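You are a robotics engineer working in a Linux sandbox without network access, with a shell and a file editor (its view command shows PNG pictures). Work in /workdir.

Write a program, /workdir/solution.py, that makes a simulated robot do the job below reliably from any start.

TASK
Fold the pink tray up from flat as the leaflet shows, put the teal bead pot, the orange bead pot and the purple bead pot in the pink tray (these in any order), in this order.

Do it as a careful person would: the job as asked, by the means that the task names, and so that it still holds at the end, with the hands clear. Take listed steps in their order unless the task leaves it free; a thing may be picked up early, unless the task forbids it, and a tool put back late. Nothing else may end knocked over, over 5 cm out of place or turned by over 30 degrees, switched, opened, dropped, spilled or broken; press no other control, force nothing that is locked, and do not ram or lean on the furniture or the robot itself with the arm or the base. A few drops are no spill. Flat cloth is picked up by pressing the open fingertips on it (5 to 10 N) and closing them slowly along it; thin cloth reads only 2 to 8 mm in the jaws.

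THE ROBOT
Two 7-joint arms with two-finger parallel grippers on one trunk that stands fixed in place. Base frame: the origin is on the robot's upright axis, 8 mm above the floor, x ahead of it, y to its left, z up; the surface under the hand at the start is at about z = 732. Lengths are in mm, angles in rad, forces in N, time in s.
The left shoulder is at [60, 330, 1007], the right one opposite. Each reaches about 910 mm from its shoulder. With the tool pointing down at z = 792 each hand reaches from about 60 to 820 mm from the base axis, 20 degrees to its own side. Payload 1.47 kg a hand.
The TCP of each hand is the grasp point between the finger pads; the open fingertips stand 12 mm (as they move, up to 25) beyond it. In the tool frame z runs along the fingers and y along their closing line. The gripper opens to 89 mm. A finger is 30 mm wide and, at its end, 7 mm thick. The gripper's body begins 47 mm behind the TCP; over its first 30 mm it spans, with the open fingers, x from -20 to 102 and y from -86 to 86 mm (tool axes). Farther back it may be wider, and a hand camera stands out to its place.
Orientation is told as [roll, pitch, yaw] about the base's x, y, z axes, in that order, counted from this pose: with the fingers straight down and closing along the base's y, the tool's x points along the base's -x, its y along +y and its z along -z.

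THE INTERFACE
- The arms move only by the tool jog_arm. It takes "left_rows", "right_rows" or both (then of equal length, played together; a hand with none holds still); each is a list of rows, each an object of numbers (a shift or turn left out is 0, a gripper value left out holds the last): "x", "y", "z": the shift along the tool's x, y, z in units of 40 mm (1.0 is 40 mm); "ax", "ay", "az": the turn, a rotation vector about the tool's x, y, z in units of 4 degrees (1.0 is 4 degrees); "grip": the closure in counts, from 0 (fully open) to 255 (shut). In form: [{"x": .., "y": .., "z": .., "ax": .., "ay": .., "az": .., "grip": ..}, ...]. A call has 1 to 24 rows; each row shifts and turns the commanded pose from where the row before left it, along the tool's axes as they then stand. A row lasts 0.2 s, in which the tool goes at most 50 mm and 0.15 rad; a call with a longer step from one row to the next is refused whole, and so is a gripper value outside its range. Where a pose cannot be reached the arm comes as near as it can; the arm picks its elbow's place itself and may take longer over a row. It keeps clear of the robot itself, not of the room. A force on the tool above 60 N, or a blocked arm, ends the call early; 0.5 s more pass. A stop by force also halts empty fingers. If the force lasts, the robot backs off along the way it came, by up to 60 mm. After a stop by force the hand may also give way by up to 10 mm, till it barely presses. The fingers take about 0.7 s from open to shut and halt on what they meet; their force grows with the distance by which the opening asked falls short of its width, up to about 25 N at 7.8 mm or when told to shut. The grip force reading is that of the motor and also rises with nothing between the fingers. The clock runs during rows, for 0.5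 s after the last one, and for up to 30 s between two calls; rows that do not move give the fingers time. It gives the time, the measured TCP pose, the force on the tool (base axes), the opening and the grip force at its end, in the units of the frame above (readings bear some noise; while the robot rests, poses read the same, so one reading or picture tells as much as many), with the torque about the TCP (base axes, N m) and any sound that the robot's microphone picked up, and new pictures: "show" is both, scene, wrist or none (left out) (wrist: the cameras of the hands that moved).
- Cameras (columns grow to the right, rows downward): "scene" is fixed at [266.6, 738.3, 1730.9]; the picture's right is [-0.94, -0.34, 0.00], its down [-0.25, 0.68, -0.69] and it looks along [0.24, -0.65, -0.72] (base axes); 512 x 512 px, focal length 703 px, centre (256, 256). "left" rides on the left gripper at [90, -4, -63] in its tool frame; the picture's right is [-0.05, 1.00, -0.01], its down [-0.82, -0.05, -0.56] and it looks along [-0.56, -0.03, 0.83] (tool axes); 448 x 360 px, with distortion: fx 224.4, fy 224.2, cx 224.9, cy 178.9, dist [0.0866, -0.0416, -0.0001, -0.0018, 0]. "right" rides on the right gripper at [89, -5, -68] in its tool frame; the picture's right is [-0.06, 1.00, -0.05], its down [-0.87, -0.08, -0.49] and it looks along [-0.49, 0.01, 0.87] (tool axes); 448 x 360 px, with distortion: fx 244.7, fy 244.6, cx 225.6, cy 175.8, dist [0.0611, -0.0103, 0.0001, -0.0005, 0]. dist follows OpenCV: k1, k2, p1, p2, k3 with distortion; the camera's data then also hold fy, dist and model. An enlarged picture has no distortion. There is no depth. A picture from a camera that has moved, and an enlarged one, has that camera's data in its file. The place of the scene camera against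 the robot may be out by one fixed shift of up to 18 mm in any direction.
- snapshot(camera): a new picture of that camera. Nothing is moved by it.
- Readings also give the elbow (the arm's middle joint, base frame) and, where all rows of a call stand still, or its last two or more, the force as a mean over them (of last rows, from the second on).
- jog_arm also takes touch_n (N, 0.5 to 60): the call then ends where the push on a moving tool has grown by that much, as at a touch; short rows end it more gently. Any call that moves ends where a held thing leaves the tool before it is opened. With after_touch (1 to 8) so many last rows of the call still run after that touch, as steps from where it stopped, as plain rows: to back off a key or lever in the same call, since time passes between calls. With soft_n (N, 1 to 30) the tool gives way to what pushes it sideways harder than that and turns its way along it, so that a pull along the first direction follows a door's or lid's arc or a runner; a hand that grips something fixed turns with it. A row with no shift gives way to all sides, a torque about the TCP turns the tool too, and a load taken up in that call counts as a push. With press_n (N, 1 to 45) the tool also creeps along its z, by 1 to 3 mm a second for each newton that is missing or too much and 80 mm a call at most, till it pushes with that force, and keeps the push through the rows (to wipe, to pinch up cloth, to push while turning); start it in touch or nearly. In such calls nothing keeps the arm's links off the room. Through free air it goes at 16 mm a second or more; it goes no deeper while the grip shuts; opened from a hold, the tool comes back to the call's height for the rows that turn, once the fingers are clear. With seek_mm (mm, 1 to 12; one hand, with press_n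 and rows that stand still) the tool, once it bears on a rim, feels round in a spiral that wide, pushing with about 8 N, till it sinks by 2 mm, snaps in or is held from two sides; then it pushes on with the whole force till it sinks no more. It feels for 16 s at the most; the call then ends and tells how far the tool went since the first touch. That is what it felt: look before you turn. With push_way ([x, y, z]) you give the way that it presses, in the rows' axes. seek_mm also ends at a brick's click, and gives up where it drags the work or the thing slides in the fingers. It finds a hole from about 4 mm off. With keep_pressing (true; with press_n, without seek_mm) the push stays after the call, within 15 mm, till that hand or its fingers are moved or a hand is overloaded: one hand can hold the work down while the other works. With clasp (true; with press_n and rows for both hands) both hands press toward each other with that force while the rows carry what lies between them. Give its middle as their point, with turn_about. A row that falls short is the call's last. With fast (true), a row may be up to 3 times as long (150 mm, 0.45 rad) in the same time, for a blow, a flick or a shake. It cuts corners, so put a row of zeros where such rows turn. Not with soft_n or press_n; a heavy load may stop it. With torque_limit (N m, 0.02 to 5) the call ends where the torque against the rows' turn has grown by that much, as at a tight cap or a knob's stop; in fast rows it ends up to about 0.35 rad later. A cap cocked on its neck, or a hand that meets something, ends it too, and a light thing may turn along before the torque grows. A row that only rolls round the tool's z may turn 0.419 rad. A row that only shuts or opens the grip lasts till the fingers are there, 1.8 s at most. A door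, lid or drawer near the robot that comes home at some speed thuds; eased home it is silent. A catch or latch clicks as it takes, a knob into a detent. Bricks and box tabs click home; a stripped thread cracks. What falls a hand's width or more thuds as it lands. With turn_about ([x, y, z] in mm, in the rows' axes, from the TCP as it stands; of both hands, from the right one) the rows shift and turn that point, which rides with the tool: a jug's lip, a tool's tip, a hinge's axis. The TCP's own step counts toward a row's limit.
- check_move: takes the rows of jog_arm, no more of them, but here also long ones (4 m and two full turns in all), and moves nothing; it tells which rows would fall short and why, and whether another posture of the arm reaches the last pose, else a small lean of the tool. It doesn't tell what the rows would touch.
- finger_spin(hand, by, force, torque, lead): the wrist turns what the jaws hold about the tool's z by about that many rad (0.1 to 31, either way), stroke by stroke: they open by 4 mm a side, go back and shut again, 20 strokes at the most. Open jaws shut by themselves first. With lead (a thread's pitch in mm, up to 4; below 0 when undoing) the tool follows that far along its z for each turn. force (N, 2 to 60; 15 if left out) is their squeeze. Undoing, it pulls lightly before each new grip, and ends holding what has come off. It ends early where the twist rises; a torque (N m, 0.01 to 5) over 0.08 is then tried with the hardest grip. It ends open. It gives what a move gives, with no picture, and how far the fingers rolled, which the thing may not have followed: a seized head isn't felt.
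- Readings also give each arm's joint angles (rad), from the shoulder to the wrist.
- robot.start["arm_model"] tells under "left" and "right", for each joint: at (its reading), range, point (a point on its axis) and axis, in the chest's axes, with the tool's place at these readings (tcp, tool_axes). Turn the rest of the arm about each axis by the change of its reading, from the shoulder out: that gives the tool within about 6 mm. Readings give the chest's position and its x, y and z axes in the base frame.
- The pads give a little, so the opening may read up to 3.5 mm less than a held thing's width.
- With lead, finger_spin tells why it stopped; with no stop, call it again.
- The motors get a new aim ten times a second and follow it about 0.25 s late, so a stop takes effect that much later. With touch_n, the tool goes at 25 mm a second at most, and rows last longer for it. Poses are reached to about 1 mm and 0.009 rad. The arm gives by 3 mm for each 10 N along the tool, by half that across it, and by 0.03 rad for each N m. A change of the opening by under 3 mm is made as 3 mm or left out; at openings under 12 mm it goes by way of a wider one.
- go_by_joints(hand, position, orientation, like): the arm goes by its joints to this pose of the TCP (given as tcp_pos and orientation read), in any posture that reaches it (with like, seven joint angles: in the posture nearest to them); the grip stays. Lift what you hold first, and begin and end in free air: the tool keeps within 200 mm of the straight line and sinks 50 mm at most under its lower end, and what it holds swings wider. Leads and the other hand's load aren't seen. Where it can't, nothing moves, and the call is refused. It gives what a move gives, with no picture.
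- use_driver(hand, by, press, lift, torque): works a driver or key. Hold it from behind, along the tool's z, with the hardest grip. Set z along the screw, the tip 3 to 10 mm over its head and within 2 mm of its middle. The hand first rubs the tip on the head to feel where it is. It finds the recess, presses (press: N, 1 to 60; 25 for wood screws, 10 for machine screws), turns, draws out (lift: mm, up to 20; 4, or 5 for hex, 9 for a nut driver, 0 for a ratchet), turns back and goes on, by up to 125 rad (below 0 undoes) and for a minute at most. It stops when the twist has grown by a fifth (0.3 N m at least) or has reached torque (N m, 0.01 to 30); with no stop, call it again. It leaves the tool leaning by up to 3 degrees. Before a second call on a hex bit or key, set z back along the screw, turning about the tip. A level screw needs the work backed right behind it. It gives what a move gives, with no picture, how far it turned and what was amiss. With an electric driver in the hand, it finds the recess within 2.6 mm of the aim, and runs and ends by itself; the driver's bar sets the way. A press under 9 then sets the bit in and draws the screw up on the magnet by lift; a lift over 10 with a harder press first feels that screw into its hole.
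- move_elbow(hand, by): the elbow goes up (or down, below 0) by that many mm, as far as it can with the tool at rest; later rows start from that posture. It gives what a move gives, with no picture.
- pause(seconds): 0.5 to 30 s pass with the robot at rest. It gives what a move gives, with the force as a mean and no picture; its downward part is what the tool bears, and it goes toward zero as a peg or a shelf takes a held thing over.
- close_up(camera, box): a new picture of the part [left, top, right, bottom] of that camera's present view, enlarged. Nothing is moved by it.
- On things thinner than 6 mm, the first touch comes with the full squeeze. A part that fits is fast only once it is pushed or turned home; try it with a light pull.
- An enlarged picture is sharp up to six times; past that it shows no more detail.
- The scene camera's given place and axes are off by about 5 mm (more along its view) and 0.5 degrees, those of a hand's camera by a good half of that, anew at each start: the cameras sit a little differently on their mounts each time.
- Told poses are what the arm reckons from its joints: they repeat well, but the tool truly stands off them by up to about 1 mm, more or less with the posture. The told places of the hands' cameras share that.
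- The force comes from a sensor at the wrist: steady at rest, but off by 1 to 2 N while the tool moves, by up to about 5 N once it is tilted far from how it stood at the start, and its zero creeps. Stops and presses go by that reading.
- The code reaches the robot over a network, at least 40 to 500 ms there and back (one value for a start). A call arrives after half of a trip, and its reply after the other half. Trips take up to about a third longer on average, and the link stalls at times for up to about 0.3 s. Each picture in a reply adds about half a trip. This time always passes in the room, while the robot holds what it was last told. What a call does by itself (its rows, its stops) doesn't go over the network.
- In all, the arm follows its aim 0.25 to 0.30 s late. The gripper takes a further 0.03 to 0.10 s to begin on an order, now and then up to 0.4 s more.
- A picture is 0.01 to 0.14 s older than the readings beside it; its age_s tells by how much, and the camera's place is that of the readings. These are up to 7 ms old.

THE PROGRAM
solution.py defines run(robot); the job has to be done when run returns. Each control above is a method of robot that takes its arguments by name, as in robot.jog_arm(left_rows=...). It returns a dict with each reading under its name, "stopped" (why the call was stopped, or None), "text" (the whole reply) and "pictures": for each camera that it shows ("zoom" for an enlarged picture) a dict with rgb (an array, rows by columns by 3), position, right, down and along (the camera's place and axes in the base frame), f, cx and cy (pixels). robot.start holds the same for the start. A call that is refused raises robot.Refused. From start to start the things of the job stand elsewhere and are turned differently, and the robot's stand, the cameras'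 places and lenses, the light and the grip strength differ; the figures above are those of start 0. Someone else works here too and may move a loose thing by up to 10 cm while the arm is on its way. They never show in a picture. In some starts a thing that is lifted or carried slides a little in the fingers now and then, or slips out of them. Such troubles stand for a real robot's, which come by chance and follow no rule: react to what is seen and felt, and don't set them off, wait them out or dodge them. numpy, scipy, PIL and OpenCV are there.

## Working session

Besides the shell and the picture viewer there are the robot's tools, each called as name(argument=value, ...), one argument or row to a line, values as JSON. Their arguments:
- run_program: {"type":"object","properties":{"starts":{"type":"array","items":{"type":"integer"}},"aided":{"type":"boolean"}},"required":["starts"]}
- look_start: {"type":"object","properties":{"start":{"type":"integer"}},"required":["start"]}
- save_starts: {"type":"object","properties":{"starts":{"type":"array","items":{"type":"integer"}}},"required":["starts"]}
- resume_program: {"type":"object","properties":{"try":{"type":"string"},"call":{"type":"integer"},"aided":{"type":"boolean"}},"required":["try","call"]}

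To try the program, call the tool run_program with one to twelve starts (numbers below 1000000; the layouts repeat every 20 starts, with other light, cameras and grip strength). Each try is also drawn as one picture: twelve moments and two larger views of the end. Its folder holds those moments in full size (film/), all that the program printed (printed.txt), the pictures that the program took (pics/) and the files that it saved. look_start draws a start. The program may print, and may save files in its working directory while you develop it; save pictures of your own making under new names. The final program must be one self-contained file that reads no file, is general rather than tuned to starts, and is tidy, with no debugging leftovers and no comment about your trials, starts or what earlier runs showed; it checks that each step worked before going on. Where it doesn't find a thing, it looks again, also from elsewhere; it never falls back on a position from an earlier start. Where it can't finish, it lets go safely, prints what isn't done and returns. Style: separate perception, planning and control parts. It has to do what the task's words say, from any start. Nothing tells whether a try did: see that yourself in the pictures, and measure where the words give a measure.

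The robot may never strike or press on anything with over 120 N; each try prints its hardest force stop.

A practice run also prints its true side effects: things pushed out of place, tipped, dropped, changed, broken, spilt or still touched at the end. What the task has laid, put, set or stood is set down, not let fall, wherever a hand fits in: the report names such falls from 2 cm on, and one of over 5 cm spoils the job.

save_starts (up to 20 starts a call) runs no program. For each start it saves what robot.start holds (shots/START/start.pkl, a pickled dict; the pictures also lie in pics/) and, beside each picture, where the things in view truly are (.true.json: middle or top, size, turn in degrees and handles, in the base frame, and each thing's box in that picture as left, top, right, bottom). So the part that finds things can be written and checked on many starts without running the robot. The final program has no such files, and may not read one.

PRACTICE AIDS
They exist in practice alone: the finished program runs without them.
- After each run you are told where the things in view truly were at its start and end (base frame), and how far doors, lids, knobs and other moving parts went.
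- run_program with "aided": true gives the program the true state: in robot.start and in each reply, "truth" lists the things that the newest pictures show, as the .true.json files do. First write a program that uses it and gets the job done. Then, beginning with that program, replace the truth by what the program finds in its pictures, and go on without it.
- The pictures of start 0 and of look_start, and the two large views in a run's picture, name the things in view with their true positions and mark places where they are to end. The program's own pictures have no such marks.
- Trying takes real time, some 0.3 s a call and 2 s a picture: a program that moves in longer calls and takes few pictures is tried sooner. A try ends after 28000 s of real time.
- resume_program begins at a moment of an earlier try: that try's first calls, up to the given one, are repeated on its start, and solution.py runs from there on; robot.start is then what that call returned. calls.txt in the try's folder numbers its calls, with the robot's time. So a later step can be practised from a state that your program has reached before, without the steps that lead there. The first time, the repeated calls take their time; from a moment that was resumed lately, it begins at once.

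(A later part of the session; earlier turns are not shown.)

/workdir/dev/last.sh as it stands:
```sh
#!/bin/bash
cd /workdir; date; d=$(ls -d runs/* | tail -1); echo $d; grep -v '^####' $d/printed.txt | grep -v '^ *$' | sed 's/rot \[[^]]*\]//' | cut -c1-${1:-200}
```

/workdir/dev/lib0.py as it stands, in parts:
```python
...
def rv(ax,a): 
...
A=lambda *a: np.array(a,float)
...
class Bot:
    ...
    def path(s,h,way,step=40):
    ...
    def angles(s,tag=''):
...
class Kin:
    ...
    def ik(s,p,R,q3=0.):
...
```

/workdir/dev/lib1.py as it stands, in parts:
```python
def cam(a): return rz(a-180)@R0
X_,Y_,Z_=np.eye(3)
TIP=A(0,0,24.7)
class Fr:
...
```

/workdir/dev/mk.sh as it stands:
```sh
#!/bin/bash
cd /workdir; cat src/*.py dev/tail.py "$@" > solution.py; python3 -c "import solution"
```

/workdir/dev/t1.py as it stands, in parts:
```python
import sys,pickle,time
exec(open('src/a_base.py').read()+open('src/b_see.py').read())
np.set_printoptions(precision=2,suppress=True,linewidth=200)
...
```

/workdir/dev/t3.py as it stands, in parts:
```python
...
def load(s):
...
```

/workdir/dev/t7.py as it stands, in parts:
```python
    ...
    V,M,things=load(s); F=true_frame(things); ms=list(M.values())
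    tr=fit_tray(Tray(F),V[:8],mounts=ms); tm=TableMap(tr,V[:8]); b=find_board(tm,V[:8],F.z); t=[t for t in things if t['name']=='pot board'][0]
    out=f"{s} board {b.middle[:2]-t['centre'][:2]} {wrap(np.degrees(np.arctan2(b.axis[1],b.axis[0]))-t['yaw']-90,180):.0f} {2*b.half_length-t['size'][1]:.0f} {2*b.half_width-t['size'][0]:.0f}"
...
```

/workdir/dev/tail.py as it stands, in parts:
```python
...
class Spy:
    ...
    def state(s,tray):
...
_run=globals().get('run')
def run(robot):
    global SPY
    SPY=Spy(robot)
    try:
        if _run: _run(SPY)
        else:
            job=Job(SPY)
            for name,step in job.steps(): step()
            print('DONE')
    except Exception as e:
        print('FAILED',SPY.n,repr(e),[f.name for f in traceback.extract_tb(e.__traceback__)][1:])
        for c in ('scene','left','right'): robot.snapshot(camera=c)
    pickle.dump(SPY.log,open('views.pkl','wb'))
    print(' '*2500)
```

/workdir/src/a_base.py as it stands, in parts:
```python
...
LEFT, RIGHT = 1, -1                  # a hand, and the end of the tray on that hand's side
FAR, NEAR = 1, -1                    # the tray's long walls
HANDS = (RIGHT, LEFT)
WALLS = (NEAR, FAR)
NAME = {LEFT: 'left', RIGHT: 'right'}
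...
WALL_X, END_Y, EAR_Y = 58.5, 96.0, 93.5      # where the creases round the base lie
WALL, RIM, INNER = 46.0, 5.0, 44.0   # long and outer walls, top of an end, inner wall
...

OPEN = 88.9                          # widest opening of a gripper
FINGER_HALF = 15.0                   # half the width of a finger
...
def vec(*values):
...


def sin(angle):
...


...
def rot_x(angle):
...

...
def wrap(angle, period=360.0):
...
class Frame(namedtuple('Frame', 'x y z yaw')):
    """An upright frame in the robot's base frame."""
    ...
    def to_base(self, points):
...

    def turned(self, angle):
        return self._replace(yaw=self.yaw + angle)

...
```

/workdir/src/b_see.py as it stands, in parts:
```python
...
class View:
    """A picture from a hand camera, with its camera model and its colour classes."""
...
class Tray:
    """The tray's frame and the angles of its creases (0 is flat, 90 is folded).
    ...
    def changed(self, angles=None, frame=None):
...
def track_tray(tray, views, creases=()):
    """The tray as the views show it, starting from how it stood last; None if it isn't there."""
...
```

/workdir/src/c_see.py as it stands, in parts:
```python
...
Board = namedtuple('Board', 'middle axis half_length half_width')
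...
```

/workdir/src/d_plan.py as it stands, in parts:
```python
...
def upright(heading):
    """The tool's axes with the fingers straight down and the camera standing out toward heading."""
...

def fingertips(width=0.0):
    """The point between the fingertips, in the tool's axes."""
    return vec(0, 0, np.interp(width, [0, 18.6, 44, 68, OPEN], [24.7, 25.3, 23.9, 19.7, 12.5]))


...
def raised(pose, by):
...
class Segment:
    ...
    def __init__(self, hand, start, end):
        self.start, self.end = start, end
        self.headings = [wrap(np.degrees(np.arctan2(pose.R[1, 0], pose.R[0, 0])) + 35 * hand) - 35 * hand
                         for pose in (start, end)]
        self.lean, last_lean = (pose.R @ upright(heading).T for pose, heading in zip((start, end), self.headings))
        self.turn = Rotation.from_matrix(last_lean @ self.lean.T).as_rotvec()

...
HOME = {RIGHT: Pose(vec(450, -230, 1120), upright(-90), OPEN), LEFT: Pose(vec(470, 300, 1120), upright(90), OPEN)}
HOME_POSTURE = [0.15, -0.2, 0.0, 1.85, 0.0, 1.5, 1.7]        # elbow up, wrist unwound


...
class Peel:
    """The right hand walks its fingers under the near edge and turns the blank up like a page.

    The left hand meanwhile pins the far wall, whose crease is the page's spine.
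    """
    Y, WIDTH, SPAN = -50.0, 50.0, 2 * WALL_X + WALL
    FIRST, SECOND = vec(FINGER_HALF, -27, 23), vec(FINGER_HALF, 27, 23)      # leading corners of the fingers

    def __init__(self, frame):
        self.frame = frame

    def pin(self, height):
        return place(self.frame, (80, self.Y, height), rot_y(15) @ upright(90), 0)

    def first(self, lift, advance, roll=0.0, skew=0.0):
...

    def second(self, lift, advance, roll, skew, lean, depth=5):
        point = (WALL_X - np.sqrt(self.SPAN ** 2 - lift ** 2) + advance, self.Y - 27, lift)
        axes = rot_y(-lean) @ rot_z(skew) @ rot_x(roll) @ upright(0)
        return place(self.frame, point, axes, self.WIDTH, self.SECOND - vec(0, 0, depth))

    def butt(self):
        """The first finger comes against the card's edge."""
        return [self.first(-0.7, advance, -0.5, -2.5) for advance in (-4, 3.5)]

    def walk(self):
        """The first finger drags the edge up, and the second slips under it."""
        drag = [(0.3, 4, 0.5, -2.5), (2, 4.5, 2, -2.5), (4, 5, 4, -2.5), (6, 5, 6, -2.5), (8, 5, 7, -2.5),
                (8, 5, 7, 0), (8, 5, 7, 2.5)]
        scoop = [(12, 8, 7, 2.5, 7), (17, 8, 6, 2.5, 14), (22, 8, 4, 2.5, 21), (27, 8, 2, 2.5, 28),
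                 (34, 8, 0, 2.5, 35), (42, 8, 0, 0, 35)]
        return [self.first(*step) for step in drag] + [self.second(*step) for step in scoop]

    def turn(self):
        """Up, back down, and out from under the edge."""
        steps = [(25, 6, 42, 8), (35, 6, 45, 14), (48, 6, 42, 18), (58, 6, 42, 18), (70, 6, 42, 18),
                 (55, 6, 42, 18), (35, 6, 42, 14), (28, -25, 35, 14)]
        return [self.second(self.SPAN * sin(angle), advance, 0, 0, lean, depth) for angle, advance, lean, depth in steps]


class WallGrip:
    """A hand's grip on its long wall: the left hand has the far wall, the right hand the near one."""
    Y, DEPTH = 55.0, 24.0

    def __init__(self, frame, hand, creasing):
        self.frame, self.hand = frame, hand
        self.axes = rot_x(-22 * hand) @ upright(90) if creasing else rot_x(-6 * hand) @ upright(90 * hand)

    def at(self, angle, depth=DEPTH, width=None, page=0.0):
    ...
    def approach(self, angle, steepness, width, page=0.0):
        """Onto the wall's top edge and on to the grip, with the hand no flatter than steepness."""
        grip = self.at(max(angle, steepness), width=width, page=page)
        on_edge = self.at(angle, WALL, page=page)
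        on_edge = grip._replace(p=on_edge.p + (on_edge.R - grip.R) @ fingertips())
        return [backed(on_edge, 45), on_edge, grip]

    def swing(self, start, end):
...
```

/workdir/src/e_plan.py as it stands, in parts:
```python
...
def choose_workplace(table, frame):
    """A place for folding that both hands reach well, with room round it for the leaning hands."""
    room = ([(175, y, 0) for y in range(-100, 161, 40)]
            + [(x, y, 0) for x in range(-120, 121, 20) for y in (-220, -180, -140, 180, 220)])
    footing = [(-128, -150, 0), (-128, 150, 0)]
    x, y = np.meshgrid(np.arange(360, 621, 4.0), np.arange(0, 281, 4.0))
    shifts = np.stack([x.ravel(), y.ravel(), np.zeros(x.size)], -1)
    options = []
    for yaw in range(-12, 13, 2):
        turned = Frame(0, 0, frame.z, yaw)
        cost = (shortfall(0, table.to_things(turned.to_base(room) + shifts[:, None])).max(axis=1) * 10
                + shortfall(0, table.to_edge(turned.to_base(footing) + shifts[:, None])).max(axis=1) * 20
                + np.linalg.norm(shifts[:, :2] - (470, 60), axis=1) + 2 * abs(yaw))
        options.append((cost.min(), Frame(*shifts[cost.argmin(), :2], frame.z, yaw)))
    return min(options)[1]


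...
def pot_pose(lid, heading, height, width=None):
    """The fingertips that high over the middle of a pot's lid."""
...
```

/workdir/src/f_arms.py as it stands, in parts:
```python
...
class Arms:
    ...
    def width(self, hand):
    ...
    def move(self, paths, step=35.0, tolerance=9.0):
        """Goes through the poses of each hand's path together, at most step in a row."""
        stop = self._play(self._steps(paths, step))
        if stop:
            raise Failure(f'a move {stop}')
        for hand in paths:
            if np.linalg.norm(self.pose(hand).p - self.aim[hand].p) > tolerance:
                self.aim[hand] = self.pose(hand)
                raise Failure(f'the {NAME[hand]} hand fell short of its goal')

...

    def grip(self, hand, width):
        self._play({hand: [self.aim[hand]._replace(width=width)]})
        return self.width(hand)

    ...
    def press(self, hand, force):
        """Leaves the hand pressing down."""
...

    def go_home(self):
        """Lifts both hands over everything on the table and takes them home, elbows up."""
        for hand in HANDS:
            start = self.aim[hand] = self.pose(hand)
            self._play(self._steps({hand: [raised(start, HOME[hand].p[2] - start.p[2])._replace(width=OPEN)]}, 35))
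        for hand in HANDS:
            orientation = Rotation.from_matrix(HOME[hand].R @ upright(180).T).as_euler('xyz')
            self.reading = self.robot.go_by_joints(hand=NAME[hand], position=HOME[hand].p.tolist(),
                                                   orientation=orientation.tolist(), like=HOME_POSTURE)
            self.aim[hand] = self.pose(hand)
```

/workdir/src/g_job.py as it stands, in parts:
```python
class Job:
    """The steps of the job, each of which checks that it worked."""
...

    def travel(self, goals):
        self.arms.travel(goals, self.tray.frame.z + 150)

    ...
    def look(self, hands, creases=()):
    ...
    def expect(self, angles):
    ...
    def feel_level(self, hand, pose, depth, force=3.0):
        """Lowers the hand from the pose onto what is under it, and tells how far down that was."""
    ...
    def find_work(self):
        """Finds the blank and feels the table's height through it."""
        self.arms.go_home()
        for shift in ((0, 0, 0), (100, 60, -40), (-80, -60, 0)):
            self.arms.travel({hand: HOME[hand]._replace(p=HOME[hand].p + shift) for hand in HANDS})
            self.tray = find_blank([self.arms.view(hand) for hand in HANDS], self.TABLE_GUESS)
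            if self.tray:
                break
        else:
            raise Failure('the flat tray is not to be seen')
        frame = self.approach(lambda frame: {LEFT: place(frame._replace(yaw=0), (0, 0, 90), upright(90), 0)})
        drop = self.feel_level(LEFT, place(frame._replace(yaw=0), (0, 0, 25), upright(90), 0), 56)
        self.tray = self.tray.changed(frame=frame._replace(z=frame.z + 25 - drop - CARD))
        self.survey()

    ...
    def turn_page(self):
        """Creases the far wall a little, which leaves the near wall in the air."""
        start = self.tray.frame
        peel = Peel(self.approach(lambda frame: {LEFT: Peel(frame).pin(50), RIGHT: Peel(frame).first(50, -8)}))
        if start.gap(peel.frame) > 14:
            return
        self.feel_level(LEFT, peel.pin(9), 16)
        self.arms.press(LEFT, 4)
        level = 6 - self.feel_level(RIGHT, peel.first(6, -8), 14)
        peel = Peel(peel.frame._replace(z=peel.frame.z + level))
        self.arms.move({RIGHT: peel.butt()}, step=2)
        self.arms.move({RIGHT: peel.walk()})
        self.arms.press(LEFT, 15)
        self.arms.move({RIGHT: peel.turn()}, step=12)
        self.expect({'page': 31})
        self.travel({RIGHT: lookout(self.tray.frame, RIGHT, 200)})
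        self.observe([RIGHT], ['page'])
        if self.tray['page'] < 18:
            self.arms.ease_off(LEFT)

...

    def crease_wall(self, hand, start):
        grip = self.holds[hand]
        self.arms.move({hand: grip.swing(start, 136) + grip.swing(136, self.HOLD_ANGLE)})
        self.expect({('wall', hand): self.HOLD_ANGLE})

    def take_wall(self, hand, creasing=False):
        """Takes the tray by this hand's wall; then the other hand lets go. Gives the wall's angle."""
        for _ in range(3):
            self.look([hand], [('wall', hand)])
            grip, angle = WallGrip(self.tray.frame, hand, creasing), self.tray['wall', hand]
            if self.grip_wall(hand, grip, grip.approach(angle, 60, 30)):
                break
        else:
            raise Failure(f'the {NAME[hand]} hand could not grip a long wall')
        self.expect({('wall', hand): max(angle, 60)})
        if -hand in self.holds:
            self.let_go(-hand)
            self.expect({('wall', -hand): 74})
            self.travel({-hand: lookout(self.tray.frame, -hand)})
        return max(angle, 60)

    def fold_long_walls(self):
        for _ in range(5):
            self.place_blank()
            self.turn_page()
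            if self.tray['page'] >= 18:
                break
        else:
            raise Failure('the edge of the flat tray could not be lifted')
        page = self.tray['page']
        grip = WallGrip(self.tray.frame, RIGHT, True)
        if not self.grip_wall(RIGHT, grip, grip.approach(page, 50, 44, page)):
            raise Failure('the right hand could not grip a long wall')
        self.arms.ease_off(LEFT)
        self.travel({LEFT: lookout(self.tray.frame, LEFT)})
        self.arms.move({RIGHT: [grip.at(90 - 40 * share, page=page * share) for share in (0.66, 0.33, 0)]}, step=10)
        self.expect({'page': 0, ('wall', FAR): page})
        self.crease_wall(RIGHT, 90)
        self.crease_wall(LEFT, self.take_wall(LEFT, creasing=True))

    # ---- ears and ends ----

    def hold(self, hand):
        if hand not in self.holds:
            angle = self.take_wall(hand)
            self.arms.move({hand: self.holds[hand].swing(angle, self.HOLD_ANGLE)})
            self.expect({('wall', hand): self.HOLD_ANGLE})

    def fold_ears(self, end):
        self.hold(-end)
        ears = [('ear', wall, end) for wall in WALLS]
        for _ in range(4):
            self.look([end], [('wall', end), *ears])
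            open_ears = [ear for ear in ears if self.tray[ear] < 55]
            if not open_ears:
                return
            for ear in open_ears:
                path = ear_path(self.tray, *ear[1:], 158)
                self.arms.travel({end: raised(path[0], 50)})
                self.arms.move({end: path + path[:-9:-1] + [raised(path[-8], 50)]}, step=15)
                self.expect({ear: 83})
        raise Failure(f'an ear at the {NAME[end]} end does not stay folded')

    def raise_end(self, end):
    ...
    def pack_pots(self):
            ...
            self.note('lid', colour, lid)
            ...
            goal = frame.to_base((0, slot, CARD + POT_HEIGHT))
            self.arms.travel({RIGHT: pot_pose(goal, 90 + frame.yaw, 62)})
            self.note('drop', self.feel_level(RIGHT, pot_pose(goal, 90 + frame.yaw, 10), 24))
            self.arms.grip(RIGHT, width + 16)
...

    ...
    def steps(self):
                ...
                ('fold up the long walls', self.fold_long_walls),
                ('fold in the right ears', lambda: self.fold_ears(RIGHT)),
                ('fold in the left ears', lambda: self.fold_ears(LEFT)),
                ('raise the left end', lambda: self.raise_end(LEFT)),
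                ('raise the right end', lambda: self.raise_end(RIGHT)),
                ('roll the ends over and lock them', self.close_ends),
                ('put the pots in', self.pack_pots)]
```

View /workdir/runs/043_start103/film.png

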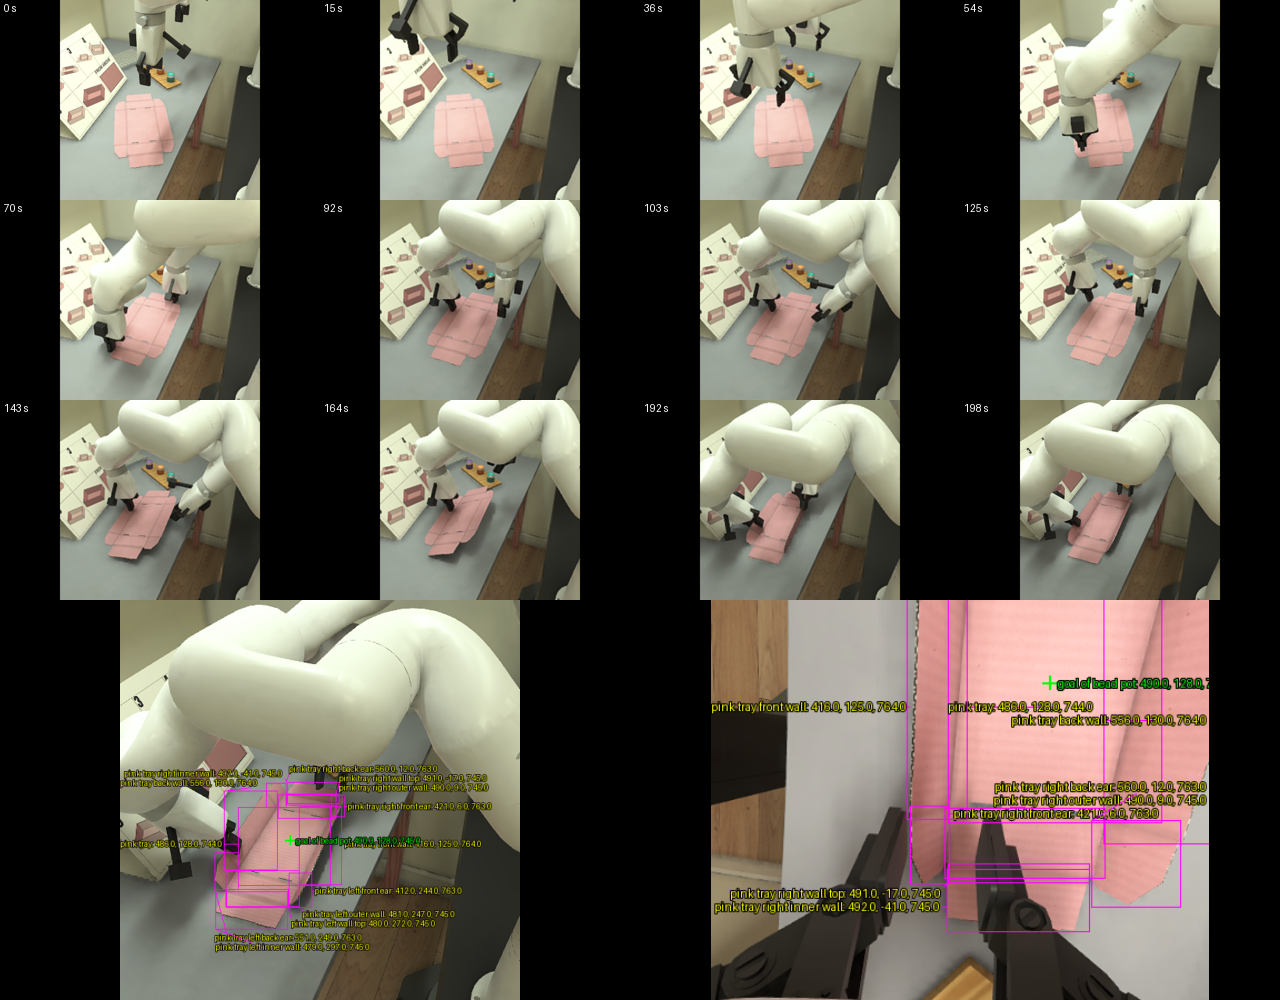

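```bash
cd /workdir; python3 - <<'E'
s=open('src/f_arms.py').read()
old=s[s.index('    def travel(self, goals'):s.index('    def grip(self')]
s=s.replace(old,'''    def swing(self, hand, goal):
        """Through free air by the joints, which also sets the elbow upright again."""
        orientation = Rotation.from_matrix(goal.R @ upright(180).T).as_euler('xyz')
        self.reading = self.robot.go_by_joints(hand=NAME[hand], position=goal.p.tolist(),
                                               orientation=orientation.tolist(), like=posture(hand, goal))
        self.aim[hand] = self.pose(hand)

    def travel(self, goals, floor):
        """From free air to the goals, crossing no lower than the height floor."""
        starts = {hand: self.pose(hand) for hand in goals}
        self.aim.update(starts)
        tops = {hand: max(starts[hand].p[2], goal.p[2], floor) for hand, goal in goals.items()
                if np.linalg.norm(goal.p - starts[hand].p) > 20 or not np.allclose(goal.R, starts[hand].R, atol=0.15)}
        if tops:
            self.move({hand: [raised(starts[hand], max(floor - starts[hand].p[2], 0))] for hand in tops})
        for hand in sorted(tops, key=lambda hand: hand * (starts[hand].p[1] - goals[hand].p[1])):
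            self.swing(hand, raised(goals[hand], max(floor - goals[hand].p[2], 0)))
        self.move({hand: [goal] for hand, goal in goals.items()})
        self.aim.update({hand: self.pose(hand) for hand in goals})

''')
old=s[s.index('    def go_home'):]
s=s.replace(old,'''    def go_home(self):
        """Lifts both hands over everything on the table and takes them home."""
        self.travel(HOME, HOME[LEFT].p[2])

''')
s=s.replace('''            if np.linalg.norm(self.pose(hand).p - self.aim[hand].p) > tolerance:
                self.aim[hand] = self.pose(hand)''','''            pose = self.pose(hand)
            if np.linalg.norm(pose.p - self.aim[hand].p) > tolerance or not np.allclose(pose.R, self.aim[hand].R, atol=0.1):
                self.aim[hand] = pose''')
open('src/f_arms.py','w').write(s)
s=open('src/d_plan.py').read()
s=s.replace("HOME_POSTURE = [0.15, -0.2, 0.0, 1.85, 0.0, 1.5, 1.7]        # elbow up, wrist unwound\n",'''

def posture(hand, pose):
    """Rough joint angles for a pose, with the elbow up and a little outward, and the wrist unwound."""
    wrist = pose.p - 250 * pose.R[:, 2] - SHOULDER * (1, hand, 1)
    bearing = np.degrees(np.arctan2(wrist[1], wrist[0]))
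    return np.radians([-hand * bearing - 10, 15, 10, 115, 0, 55, hand * wrap(heading_of(pose) - bearing)]).tolist()
''')
s=s.replace('''def fingertips(''','''def heading_of(pose):
    return np.degrees(np.arctan2(pose.R[1, 0], pose.R[0, 0]))


def fingertips(''',1)
s=s.replace('''[wrap(np.degrees(np.arctan2(pose.R[1, 0], pose.R[0, 0])) + 35 * hand) - 35 * hand
                         for pose in (start, end)]''','[wrap(heading_of(pose) + 35 * hand) - 35 * hand for pose in (start, end)]')
open('src/d_plan.py','w').write(s)
s=open('src/a_base.py').read()
s=s.replace("OPEN = 88.9 ","SHOULDER = np.array([60.0, 330.0, 1007.0])   # the left one; the right is its mirror image\nOPEN = 88.9 ")
open('src/a_base.py','w').write(s)
s=open('src/g_job.py').read()
s=s.replace("self.arms.travel({hand: HOME[hand]._replace(p=HOME[hand].p + shift) for hand in HANDS})","self.arms.move({hand: [HOME[hand]._replace(p=HOME[hand].p + shift)] for hand in HANDS})")
s=s.replace("self.arms.travel({end: raised(path[0], 50)})","self.arms.move({end: [raised(path[0], 50)]})")
s=s.replace("self.arms.travel({RIGHT: pot_pose(goal, 90 + frame.yaw, 62)})","self.arms.move({RIGHT: [raised(self.arms.aim[RIGHT]._replace(width=None), 55), pot_pose(goal, 90 + frame.yaw, 42)]})")
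s=s.replace("pot_pose(goal, 90 + frame.yaw, 10), 24)","pot_pose(goal, 90 + frame.yaw, -10), 24)")
s=s.replace("""(0, 0, 90), upright(90), 0)})""","""(0, 40, 130), upright(90), 0)})""").replace("(0, 0, 25), upright(90)","(0, 40, 25), upright(90)")
s=s.replace("self.look([hand], [('wall', hand)])","self.look([hand], [('wall', wall) for wall in WALLS])")
s=s.replace("self.arms.move({hand: grip.swing(start, 136) + grip.swing(136, self.HOLD_ANGLE)})","self.arms.move({hand: grip.swing(start, 136)})\n        self.arms.move({hand: grip.swing(136, self.HOLD_ANGLE)})")
open('src/g_job.py','w').write(s)
s=open('dev/tail.py').read()
s=s.replace("        for c in ('scene','left','right'): robot.snapshot(camera=c)","        for c in ('scene','left','right'): robot.snapshot(camera=c)\n        r=robot.pause(seconds=.5); print(*[np.array(r[h+k]) for h in ('left','right') for k in ('_tcp_pos','_joint angles')])")
s=s.replace("        if _run: _run(SPY)\n","        if 'main' in globals(): main(SPY)\n        elif _run: _run(SPY)\n")
s+='''
def resumed(robot):
    job=Job(robot); job.tray=Tray(Frame(*STATE['frame']),STATE['angles'])
    for h in HANDS: job.arms.mounts[h][:]=STATE['mounts'][h]
    job.board=Board(vec(*STATE['board']),vec(0,1,0),125,40)
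    return job
def peek(job,tag='',cam='scene',h=None):
    SPY.snapshot(camera=cam); a=job.arms
    print('  ',SPY.n,tag,SPY.state(job.tray),*([] if h is None else ['F',np.array(a.reading[NAME[h]+'_ft_force']),'e',a.pose(h).p-a.aim[h].p,'w',a.width(h)]))
'''
open('dev/tail.py','w').write(s)
E
cat > dev/state.py <<'E'
import sys,pickle,numpy as np
exec(''.join(open('/workdir/src/'+f).read() for f in ('a_base.py','b_see.py')))
log=pickle.load(open(f'/workdir/runs/{sys.argv[1]}/views.pkl','rb')); n=int(sys.argv[2]); M={}
T=[l for l in log if l[0]=='track']; l=[l for l in T if l[1]<=n][-1]
two=[x for x in T if len(x[4])==2][-1]
M={h:two[4][i][1].tolist() for i,h in enumerate(HANDS)}
if two[4][0][0]['f']!=[x for x in T if len(x[4])==2][0][4][0][0]['f']: M={-h:m for h,m in M.items()}
tr=track_tray(Tray(Frame(*l[2]),l[3]),[View(p,m) for p,m in l[4]],l[5])
open('/workdir/dev/st.py','w').write('STATE='+repr(dict(frame=[float(x) for x in tr.frame],angles={k:float(v) for k,v in tr.angles.items()},mounts=M,board=T[-1][6].get('pot board',{'centre':[0,0,0]})['centre']))+'\n')
E
cat > dev/x1.py <<'E'
def main(robot):
    job=resumed(robot); a=job.arms; peel=Peel(job.tray.frame)
    job.travel({LEFT: peel.pin(50), RIGHT: peel.first(50, -8)})
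    job.feel_level(LEFT, peel.pin(9), 16); a.press(LEFT, 4)
    level = 6 - job.feel_level(RIGHT, peel.first(6, -8), 14); peek(job,'touch','right',RIGHT)
    peel = Peel(peel.frame._replace(z=peel.frame.z + level))
    a.move({RIGHT: peel.butt()}, step=2); peek(job,'butt','right',RIGHT)
    for i,p in enumerate(peel.walk()):
        a.move({RIGHT:[p]}); peek(job,i,'right',RIGHT)
E
python3 dev/state.py 043_start103 41; dev/mk.sh dev/st.py dev/x1.py
```

```text
(no output)
```

resume_program(
  try="043_start103",
  call=41,
  aided=true,
)

```text
start 103: the program ran to its end; ended at 120 s after 35 calls; force stops 0; side effects: gift tray back is still touched; picture: runs/044_start103/film.png
truly, at the start (base frame, mm): pink tray middle [485.0, 144.0, 744.0], turned -62.0 degrees; bead pot middle [470.0, -168.0, 774.0], turned 100.0 degrees; pink tray inside top [489.0, 146.0, 745.0], turned -62.0 degrees; bead pot middle [539.0, -216.0, 774.0], turned -63.0 degrees; bead pot middle [612.0, -247.0, 774.0], turned -69.0 degrees; pink tray left outer wall middle [429.0, 249.0, 744.0], turned to 0.0 degrees (shut 90.0, open 0.0); pink tray left front ear middle [359.0, 211.0, 744.0], turned to -0.0 degrees (shut 90.0, open 0.0); pink tray front wall middle [413.0, 105.0, 744.0], turned to -0.0 degrees (shut 90.0, open 0.0); pink tray left wall top middle [418.0, 271.0, 744.0], turned to -0.0 degrees (shut 90.0, open 0.0); pink tray left inner wall middle [406.0, 293.0, 744.0], turned to -0.0 degrees (shut 90.0, open 0.0); pink tray left back ear middle [500.0, 286.0, 744.0], turned to 0.0 degrees (shut 90.0, open 0.0); pink tray back wall middle [557.0, 182.0, 744.0], turned to -0.0 degrees (shut 90.0, open 0.0); pot board middle [535.0, -203.0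, 749.0], turned -125.0 degrees; pink tray right outer wall middle [541.0, 39.0, 744.0], turned to 0.0 degrees (shut 90.0, open 0.0); pink tray right front ear middle [471.0, 1.0, 744.0], turned to -0.0 degrees (shut 90.0, open 0.0); pink tray right wall top middle [553.0, 16.0, 744.0], turned to -0.0 degrees (shut 90.0, open 0.0)
truly, at the end (base frame, mm): pink tray middle [475.0, 127.0, 744.0], turned -88.0 degrees; bead pot middle [470.0, -168.0, 774.0], turned 100.0 degrees; pink tray inside top [479.0, 127.0, 745.0], turned -88.0 degrees; bead pot middle [539.0, -216.0, 774.0], turned -63.0 degrees; bead pot middle [612.0, -247.0, 774.0], turned -69.0 degrees; pink tray back wall middle [557.0, 129.0, 744.0], turned to -0.0 degrees (shut 90.0, open 0.0); pink tray right back ear middle [558.0, 10.0, 744.0], turned to 0.0 degrees (shut 90.0, open 0.0); pink tray front wall middle [393.0, 125.0, 744.0], turned to -0.0 degrees (shut 90.0, open 0.0); pink tray right front ear middle [398.0, 6.0, 744.0], turned to 0.0 degrees (shut 90.0, open 0.0); pink tray right outer wall middle [478.0, 8.0, 744.0], turned to 0.0 degrees (shut 90.0, open 0.0); pink tray right wall top middle [479.0, -17.0, 744.0], turned to -0.0 degrees (shut 90.0, open 0.0); pink tray right inner wall middle [480.0, -42.0, 744.0], turned to -0.0 degrees (shut 90.0, open 0.0); pink tray left back ear middle [552.0, 248.0, 744.0], turned to 0.0 degrees (shut 90.0, open 0.0); pink tray left front ear middle [392.0, 243.0, 744.0], turned to 0.0 degrees (shut 90.0, open 0.0); pink tray left outer wall middle [472.0, 246.0, 744.0], turned to 0.0 degrees (shut 90.0, open 0.0); gift tray leaflet middle [764.0, 94.0, 876.0], turned -87.0 degrees
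truly, parts that move: pink tray left outer wall turns from 90 (shut) to 0 (open) degrees: 0 at the start, 0 to 0 on the way, 0 at the end; pink tray left front ear turns from 90 (shut) to 0 (open) degrees: -0 at the start, -0 to -0 on the way, 0 at the end; pink tray front wall turns from 90 (shut) to 0 (open) degrees: -0 at the start, -0 to -0 on the way, -0 at the end; pink tray left wall top turns from 90 (shut) to 0 (open) degrees: -0 at the start, -0 to -0 on the way, 0 at the end; pink tray left inner wall turns from 90 (shut) to 0 (open) degrees: -0 at the start, -0 to -0 on the way, 0 at the end; pink tray left back ear turns from 90 (shut) to 0 (open) degrees: 0 at the start, 0 to 0 on the way, 0 at the end; pink tray back wall turns from 90 (shut) to 0 (open) degrees: -0 at the start, -0 to 2.7 on the way, -0 at the end; pink tray right outer wall turns from 90 (shut) to 0 (open) degrees: 0 at the start, 0 to 0.1 on the way, 0 at the end
```

```bash
cd /workdir; dev/last.sh
```

```text
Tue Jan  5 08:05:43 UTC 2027
runs/044_start103
   3 feel_level 1 6.1
   6 feel_level -1 6.5
   7 touch err[-0.6 -0.9  0.7]  F [-0.2 -0.4  0.7] e [0. 0. 0.] w 50.0
   9 butt err[-1.6 -0.9  0.7]  F [-4.   0.6  2.7] e [-1.7  0.1  0.5] w 50.0
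   11 0 err[-3.6 -0.9  0.7]  F [-2.8  0.8  0.6] e [-0.5 -0.1  0. ] w 50.0
   13 1 err[-3.6 -0.9  0.7]  F [-2.7  0.7 -0.1] e [-0.6 -0.6 -0. ] w 50.0
   15 2 err[-4.6  0.1  0.7]  F [-2.5  0.6 -0.3] e [-0.3 -0.7 -0.1] w 50.0
   17 3 err[-5.6  0.1  0.7] wf2 F [-2.4  0.5  0. ] e [ 0.4 -0.6 -0.1] w 50.0
   19 4 err[-5.6 -0.9  0.7] wf3 F [-1.2  0.2 -0.3] e [ 0.3 -0.5 -0.4] w 50.0
   21 5 err[-5.6  0.1  0.7]  F [-2.5 -0.5 -0.4] e [-0.  -0.9 -0.7] w 50.0
   23 6 err[-6.6  1.1 -0.3]  F [-2.5 -0.3  0.1] e [-0.2 -0.8  0.2] w 50.0
   25 7 err[-5.6  1.1 -1.3]  F [-0.1 -0.2 -0.2] e [ 1.2 -0.9 -0.1] w 50.0
   27 8 err[-5.6  1.1 -1.3]  F [-0.2  0.3  0. ] e [ 0.2 -0.5 -0.3] w 50.0
   29 9 err[-5.6  1.1 -1.3]  F [-0.1  0.3 -0.2] e [ 0.2 -0.5  0.3] w 50.0
   31 10 err[-5.6  1.1 -1.3]  F [-0.2 -0.2  0.2] e [-0.1 -0.4  0.5] w 50.0
   33 11 err[-5.6  1.1 -1.3]  F [ 0.4 -0.3  0. ] e [ 1.1 -0.9 -0.3] w 50.0
   35 12 err[-5.6  1.1 -1.3]  F [-0.2  0.1  0.1] e [ 0.6 -0.9 -0.2] w 50.0
```

```bash
cd /workdir; python3 - <<'E'
s=open('src/d_plan.py').read()
old=s[s.index('    def butt(self):'):s.index('class WallGrip')]
s=s.replace(old,'''    def butt(self):
        """The first finger comes against the card's edge."""
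        return [self.first(-0.7, advance, -0.5, -2.5) for advance in (-4, 3)]

    def walk(self):
        """The first finger drags the edge up; the second takes it over and leans under it.

        Friction carries the edge, so the hand keeps shoving the blank on under the pin.
        """
        drag = np.linspace((-0.7, 3, -0.5, -2.5), (9, 6.6, 8, -2.5), 7)[1:]
        hand_over = [(9, 7.3, 8, -1.2), (9, 8, 8, 0), (9, 8, 8, 1.2), (9, 8, 8, 2.5)]
        scoop = np.linspace((9, 10.4, 8, 2.5, 0), (38, self.SHOVE, 0, 2.5, 35), 9)[1:]
        return [self.first(*step) for step in (*drag, *hand_over)] + [self.second(*step) for step in scoop]

    def turn(self):
        """Up, back down, and out from under the edge."""
        steps = [(15, 0, 35, 7.5), (25, -2, 42, 9), (35, -2, 45, 14), (48, -2, 42, 18), (58, -2, 42, 18),
                 (72, -2, 42, 18), (55, -2, 42, 18), (35, -2, 42, 14), (28, -33, 35, 14)]
        return [self.second(self.SPAN * sin(angle), self.SHOVE + advance, 0, 0, lean, depth)
                for angle, advance, lean, depth in steps]


''')
s=s.replace("Y, WIDTH, SPAN = -50.0, 50.0, 2 * WALL_X + WALL","Y, WIDTH, SPAN, SHOVE = -50.0, 50.0, 2 * WALL_X + WALL, 15.0").replace("(80, self.Y, height)","(93, self.Y, height)").replace("lean, depth=5)","lean, depth=7.5)")
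open('src/d_plan.py','w').write(s)
s=open('src/g_job.py').read()
s=s.replace("        self.expect({'page': 31})\n","        self.tray = self.tray.changed({'page': 30}, self.tray.frame.shifted(Peel.SHOVE, 0))\n")
open('src/g_job.py','w').write(s)
s=open('src/a_base.py').read()
s=s.replace("    def turned(self","    def shifted(self, x, y):\n        return Frame(*self.to_base((x, y, 0)), self.yaw)\n\n    def turned(self")
open('src/a_base.py','w').write(s)
s=open('src/e_plan.py').read()
s=s.replace("(175, y, 0)","(190, y, 0)").replace("(-128, -150, 0), (-128, 150, 0)","(-122, -100, 0), (-112, 150, 0)")
open('src/e_plan.py','w').write(s)
E
dev/mk.sh
```

```text
(no output)
```

run_program(
  starts=[103],
  aided=true,
)

```text
start 103: the program ran to its end; ended at 250 s after 131 calls; force stops 0; side effects: gift tray front is still touched; picture: runs/045_start103/film.png
truly, at the start (base frame, mm): pink tray middle [485.0, 144.0, 744.0], turned -62.0 degrees; bead pot middle [470.0, -168.0, 774.0], turned 100.0 degrees; pink tray inside top [489.0, 146.0, 745.0], turned -62.0 degrees; bead pot middle [539.0, -216.0, 774.0], turned -63.0 degrees; bead pot middle [612.0, -247.0, 774.0], turned -69.0 degrees; pink tray left outer wall middle [429.0, 249.0, 744.0], turned to 0.0 degrees (shut 90.0, open 0.0); pink tray left front ear middle [359.0, 211.0, 744.0], turned to -0.0 degrees (shut 90.0, open 0.0); pink tray front wall middle [413.0, 105.0, 744.0], turned to -0.0 degrees (shut 90.0, open 0.0); pink tray left wall top middle [418.0, 271.0, 744.0], turned to -0.0 degrees (shut 90.0, open 0.0); pink tray left inner wall middle [406.0, 293.0, 744.0], turned to -0.0 degrees (shut 90.0, open 0.0); pink tray left back ear middle [500.0,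 286.0, 744.0], turned to 0.0 degrees (shut 90.0, open 0.0); pink tray back wall middle [557.0, 182.0, 744.0], turned to -0.0 degrees (shut 90.0, open 0.0); pot board middle [535.0, -203.0, 749.0], turned -125.0 degrees; pink tray right outer wall middle [541.0, 39.0, 744.0], turned to 0.0 degrees (shut 90.0, open 0.0); pink tray right front ear middle [471.0, 1.0, 744.0], turned to -0.0 degrees (shut 90.0, open 0.0); pink tray right wall top middle [553.0, 16.0, 744.0], turned to -0.0 degrees (shut 90.0, open 0.0)
truly, at the end (base frame, mm): pink tray middle [480.0, 128.0, 746.0], turned -89.0 degrees; bead pot middle [470.0, -168.0, 774.0], turned 100.0 degrees; pink tray inside top [484.0, 128.0, 747.0], turned -89.0 degrees; bead pot middle [539.0, -216.0, 774.0], turned -63.0 degrees; bead pot middle [612.0, -247.0, 774.0], turned -69.0 degrees; pink tray right front ear middle [434.0, 8.0, 766.0], turned to -0.0 degrees (shut 90.0, open 0.0); pink tray right outer wall middle [482.0, 9.0, 746.0], turned to 0.9 degrees (shut 90.0, open 0.0); pink tray front wall middle [432.0, 127.0, 768.0], turned to 117.4 degrees (shut 90.0, open 0.0); pink tray right wall top middle [482.0, -17.0, 747.0], turned to -0.0 degrees (shut 90.0, open 0.0); pink tray right inner wall middle [483.0, -42.0, 747.0], turned to -0.0 degrees (shut 90.0, open 0.0); pink tray right back ear middle [559.0, 10.0, 755.0], turned to 0.3 degrees (shut 90.0, open 0.0); pink tray back wall middle [558.0, 129.0, 756.0], turned to 30.4 degrees (shut 90.0, open 0.0); pink tray left front ear middle [429.0, 245.0, 767.0], turned to -0.0 degrees (shut 90.0, open 0.0); pink tray left wall top middle [477.0, 272.0, 747.0], turned to -0.0 degrees (shut 90.0, open 0.0); pink tray left outer wall middle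 [478.0, 247.0, 746.0], turned to 0.6 degrees (shut 90.0, open 0.0); pink tray left inner wall middle [477.0, 297.0, 747.0], turned to 0.0 degrees (shut 90.0, open 0.0)
truly, parts that move: pink tray left outer wall turns from 90 (shut) to 0 (open) degrees: 0 at the start, 0 to 0.6 on the way, 0.6 at the end; pink tray left front ear turns from 90 (shut) to 0 (open) degrees: -0 at the start, -0 to -0 on the way, -0 at the end; pink tray front wall turns from 90 (shut) to 0 (open) degrees: -0 at the start, -0 to 117.5 on the way, 117.4 at the end; pink tray left wall top turns from 90 (shut) to 0 (open) degrees: -0 at the start, -0 to -0 on the way, -0 at the end; pink tray left inner wall turns from 90 (shut) to 0 (open) degrees: -0 at the start, -0 to -0 on the way, 0 at the end; pink tray left back ear turns from 90 (shut) to 0 (open) degrees: 0 at the start, 0 to 0 on the way, 0 at the end; pink tray back wall turns from 90 (shut) to 0 (open) degrees: -0 at the start, -0 to 50.4 on the way, 30.4 at the end; pink tray right outer wall turns from 90 (shut) to 0 (open) degrees: 0 at the start, 0 to 0.9 on the way, 0.9 at the end
```

```bash
cd /workdir; dev/last.sh 250
```

```text
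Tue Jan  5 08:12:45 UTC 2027
runs/045_start103
   11 see [491.6 127.5  29.8] 1.00  | err[  6.6 -16.5   1.8] 
   13 see [491.1 127.9  29.8] 0.99  | err[  6.1 -16.1   1.8] 
   16 feel_level 1 15.0
16 survey
   34 see [484.5 139.2  26.7] 0.98  | err[-0.5 -4.8 -1.3] 
   34 see [487.5 137.3  29.4] 0.98  | err[ 2.5 -6.7  1.4] 
34 slide_blank
   40 see [485.6 142.7  28. ] 0.98  | err[ 0.6 -1.3 -0. ] 
   43 feel_level -1 6.6
   45 feel_level 1 6.6
   54 see [460.5 127.6   0.3] 1.00  | err[ 0.5 -1.4  0.3] 
54 turn_page
   60 see [460.3 127.2   0.3] 1.00  | err[ 0.3 -1.8  0.3] 
   63 feel_level 1 6.4
   66 feel_level -1 6.5
   75 see [477.7 126.    0.8] 0.97 p0 | err[-0.3 -2.  -0.2] 
76 slide_blank
   82 see [474.3 128.4   0.5] 0.98  | err[ 0.3 -0.6 -0.5] 
   85 feel_level -1 6.6
   87 feel_level 1 6.3
   95 see [462.1 126.9   0.7] 1.00  | err[ 0.1 -1.1 -0.3] 
95 turn_page
   101 see [461.8 126.7   0.7] 1.00  | err[-0.2 -1.3 -0.3] 
   104 feel_level 1 6.3
   107 feel_level -1 6.5
   116 see [476.7 125.5   1.3] 0.98 p29 | err[-6.3 -2.5  0.3] wf28
   121 grip -1 2.1
126 crease_wall -1 90
FAILED 127 Failure('the right hand fell short of its goal') ['fold_long_walls', 'g', 'crease_wall', 'move']
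[474.  265.2 926.6] [ 0.2 -0.1 -0.1  2.3 -0.   1.   1.8] [443.2  50.9 784.5] [-2.5 -1.5  2.4  0.5 -1.9 -1.7  2. ]
```

```bash
cd /workdir; cat > /tmp/k.py <<'E'
import pickle
exec(open('dev/lib0.py').read()+open('dev/lib1.py').read()+open('dev/lib2.py').read())
d=pickle.load(open('shots/0/start.pkl','rb')); K=Kin(d,'right')
for c in ((400,170),(565,135),(530,215),(480,60)):
  F=Fr(*c,742,0)
  for tau in (0,8,14,22):
      print(c,tau,end=' ')
      for lean in (-40,-25,25,46):
        p,R,_=F((-58.5,-62,0),rv(Y_,lean)@rv(X_,tau)@cam(90),TIP+A(0,0,24))
        q,e=K.ik(p,R); print(np.round(q[[3,4,5]],1),'' if e<1e-3 else 'FAIL',end=' ')
      print()
E
python3 /tmp/k.py
```

```text
(400, 170) 0 [ 2.2 -1.2  0.7]  [ 2.2 -0.8  0.5]  [1.6 0.4 1.2]  [1.2 0.5 1.6]  
(400, 170) 8 [ 2.3 -1.5  0.6]  [ 2.3 -1.1  0.3]  [1.8 0.5 1. ]  [1.4 0.6 1.5]  
(400, 170) 14 [ 2.3 -1.8  0.5]  [ 2.3 -1.3  0.2]  [1.9 0.6 0.9]  [1.5 0.7 1.4]  
(400, 170) 22 [ 2.4 -2.1  0.4]  [ 2.3 -2.   0.1]  [2.  0.8 0.9]  [1.7 0.8 1.3]  
(565, 135) 0 [ 2.  -1.4  0.5]  [ 2.  -0.8  0.4]  [0.9 0.2 1.5]  [0.3 0.4 2. ] FAIL 
(565, 135) 8 [ 2.1 -1.7  0.4]  [ 2.1 -0.9  0.2]  [1.1 0.4 1.4]  [0.3 0.5 2. ] FAIL 
(565, 135) 14 [ 2.1 -2.   0.3]  [ 2.1 -1.   0.1]  [1.3 0.5 1.3]  [0.3 0.6 1.9] FAIL 
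(565, 135) 22 [ 2.1 -2.6  0.2]  [ 2.3 -0.2 -0.2]  [1.4 0.6 1.2]  [0.7 0.7 1.7]  
(530, 215) 0 [ 1.9 -1.2  0.6]  [ 1.8 -0.7  0.6]  [0.4 0.3 1.7] FAIL [0.3 0.5 2. ] FAIL 
(530, 215) 8 [ 1.9 -1.5  0.5]  [ 1.9 -0.8  0.3]  [1.  0.4 1.4]  [0.3 0.6 1.9] FAIL 
(530, 215) 14 [ 2.  -1.7  0.4]  [ 2.  -0.9  0.2]  [1.2 0.5 1.2]  [0.3 0.6 1.8] FAIL 
(530, 215) 22 [ 2.  -2.2  0.3]  [ 2.  -1.3 -0. ]  [1.4 0.6 1.1]  [0.6 0.7 1.7]  
(480, 60) 0 [ 2.4 -1.6  0.5]  [ 2.4 -1.   0.4]  [1.7 0.3 1.2]  [1.2 0.4 1.7]  
(480, 60) 8 [ 2.5 -1.9  0.4]  [ 2.4 -1.3  0.2]  [1.8 0.4 1.1]  [1.3 0.5 1.6]  
(480, 60) 14 [ 2.5 -2.3  0.4]  [ 2.4 -1.8  0. ]  [1.9 0.5 1. ]  [1.4 0.5 1.5]  
(480, 60) 22 [ 2.5 -2.7  0.4]  [ 2.7 -0.1 -0.4]  [2.  0.7 1. ]  [1.6 0.6 1.4]  
```

```bash
cd /workdir; python3 - <<'E'
s=open('src/d_plan.py').read()
s=s.replace('''    def __init__(self, frame, hand, creasing):
        self.frame, self.hand = frame, hand
        self.axes = rot_x(-22 * hand) @ upright(90) if creasing else rot_x(-6 * hand) @ upright(90 * hand)
''','''    def __init__(self, frame, hand, tilt, heading):
        """The hand tilts toward its own end of the tray, in the plane of the wall."""
        self.frame, self.hand = frame, hand
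        self.axes = rot_x(-tilt * hand) @ upright(heading)
''')
open('src/d_plan.py','w').write(s)
s=open('src/g_job.py').read()
s=s.replace("def take_wall(self, hand, creasing=False):","def take_wall(self, hand, tilt):")
s=s.replace("WallGrip(self.tray.frame, hand, creasing)","WallGrip(self.tray.frame, hand, tilt, 90 * hand)")
s=s.replace('''Gives the wall's angle."""\n''','''Gives the wall's angle."""\n        steepness = 60 if hand == LEFT else 80\n''')
s=s.replace("grip.approach(angle, 60, 30)","grip.approach(angle, steepness, 30)").replace("max(angle, 60)","max(angle, steepness)")
s=s.replace("WallGrip(self.tray.frame, RIGHT, True)","WallGrip(self.tray.frame, RIGHT, 0, 90)")
s=s.replace('''        self.expect({'page': 0, ('wall', FAR): page})
        self.crease_wall(RIGHT, 90)
        self.crease_wall(LEFT, self.take_wall(LEFT, creasing=True))
''','''        self.expect({'page': 0, ('wall', FAR): page})
        self.crease_wall(RIGHT, 90, 105)
        for hand in (LEFT, RIGHT):
            self.crease_wall(hand, self.take_wall(hand, 22), 136)
''')
s=s.replace("def crease_wall(self, hand, start):","def crease_wall(self, hand, start, top):").replace("swing(start, 136)","swing(start, top)").replace("swing(136, ","swing(top, ")
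s=s.replace("angle = self.take_wall(hand)","angle = self.take_wall(hand, 6)")
s=s.replace('''                ('fold in the right ears', lambda: self.fold_ears(RIGHT)),
                ('fold in the left ears', lambda: self.fold_ears(LEFT)),
                ('raise the left end', lambda: self.raise_end(LEFT)),
                ('raise the right end', lambda: self.raise_end(RIGHT)),
''','''                ('fold in the left ears', lambda: self.fold_ears(LEFT)),
                ('fold in the right ears', lambda: self.fold_ears(RIGHT)),
                ('raise the right end', lambda: self.raise_end(RIGHT)),
                ('raise the left end', lambda: self.raise_end(LEFT)),
''')
open('src/g_job.py','w').write(s)
E
python3 dev/state.py 045_start103 60; dev/mk.sh dev/st.py dev/x1.py
```

```text
(no output)
```

resume_program(
  try="045_start103",
  call=60,
  aided=true,
)

```text
start 103: the program ran to its end; ended at 145 s after 45 calls; force stops 0; side effects: gift tray front is still touched; gift tray back is still touched; picture: runs/046_start103/film.png
truly, at the start (base frame, mm): pink tray middle [485.0, 144.0, 744.0], turned -62.0 degrees; bead pot middle [470.0, -168.0, 774.0], turned 100.0 degrees; pink tray inside top [489.0, 146.0, 745.0], turned -62.0 degrees; bead pot middle [539.0, -216.0, 774.0], turned -63.0 degrees; bead pot middle [612.0, -247.0, 774.0], turned -69.0 degrees; pink tray left outer wall middle [429.0, 249.0, 744.0], turned to 0.0 degrees (shut 90.0, open 0.0); pink tray left front ear middle [359.0, 211.0, 744.0], turned to -0.0 degrees (shut 90.0, open 0.0); pink tray front wall middle [413.0, 105.0, 744.0], turned to -0.0 degrees (shut 90.0, open 0.0); pink tray left wall top middle [418.0, 271.0, 744.0], turned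 to -0.0 degrees (shut 90.0, open 0.0); pink tray left inner wall middle [406.0, 293.0, 744.0], turned to -0.0 degrees (shut 90.0, open 0.0); pink tray left back ear middle [500.0, 286.0, 744.0], turned to 0.0 degrees (shut 90.0, open 0.0); pink tray back wall middle [557.0, 182.0, 744.0], turned to -0.0 degrees (shut 90.0, open 0.0); pot board middle [535.0, -203.0, 749.0], turned -125.0 degrees; pink tray right outer wall middle [541.0, 39.0, 744.0], turned to 0.0 degrees (shut 90.0, open 0.0); pink tray right front ear middle [471.0, 1.0, 744.0], turned to -0.0 degrees (shut 90.0, open 0.0); pink tray right wall top middle [553.0, 16.0, 744.0], turned to -0.0 degrees (shut 90.0, open 0.0)
truly, at the end (base frame, mm): pink tray middle [475.0, 127.0, 760.0], turned -89.0 degrees; bead pot middle [470.0, -168.0, 774.0], turned 100.0 degrees; pink tray inside top [479.0, 127.0, 760.0], turned -89.0 degrees; bead pot middle [539.0, -216.0, 774.0], turned -63.0 degrees; bead pot middle [612.0, -247.0, 774.0], turned -69.0 degrees; pink tray back wall middle [555.0, 128.0, 746.0], turned to 8.4 degrees (shut 90.0, open 0.0); pink tray front wall middle [395.0, 126.0, 778.0], turned to 2.1 degrees (shut 90.0, open 0.0); pink tray right back ear middle [555.0, 9.0, 746.0], turned to 0.0 degrees (shut 90.0, open 0.0); pink tray right front ear middle [399.0, 7.0, 778.0], turned to 0.0 degrees (shut 90.0, open 0.0); pink tray right outer wall middle [477.0, 8.0, 760.0], turned to 0.1 degrees (shut 90.0, open 0.0); pink tray right wall top middle [477.0, -17.0, 760.0], turned to -0.0 degrees (shut 90.0, open 0.0); pink tray right inner wall middle [478.0, -42.0, 760.0], turned to -0.0 degrees (shut 90.0, open 0.0); pink tray left back ear middle [551.0, 247.0, 746.0], turned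 to 0.0 degrees (shut 90.0, open 0.0); pink tray left front ear middle [395.0, 244.0, 778.0], turned to -0.0 degrees (shut 90.0, open 0.0); pink tray left outer wall middle [473.0, 246.0, 760.0], turned to 0.1 degrees (shut 90.0, open 0.0); gift tray leaflet middle [764.0, 94.0, 876.0], turned -87.0 degrees
truly, parts that move: pink tray left outer wall turns from 90 (shut) to 0 (open) degrees: 0 at the start, 0 to 0.1 on the way, 0.1 at the end; pink tray left front ear turns from 90 (shut) to 0 (open) degrees: -0 at the start, -0 to -0 on the way, -0 at the end; pink tray front wall turns from 90 (shut) to 0 (open) degrees: -0 at the start, -0 to 2.1 on the way, 2.1 at the end; pink tray left wall top turns from 90 (shut) to 0 (open) degrees: -0 at the start, -0 to -0 on the way, 0 at the end; pink tray left inner wall turns from 90 (shut) to 0 (open) degrees: -0 at the start, -0 to -0 on the way, 0 at the end; pink tray left back ear turns from 90 (shut) to 0 (open) degrees: 0 at the start, 0 to 0 on the way, 0 at the end; pink tray back wall turns from 90 (shut) to 0 (open) degrees: -0 at the start, -0 to 9.1 on the way, 8.4 at the end; pink tray right outer wall turns from 90 (shut) to 0 (open) degrees: 0 at the start, 0 to 0.1 on the way, 0.1 at the end
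```

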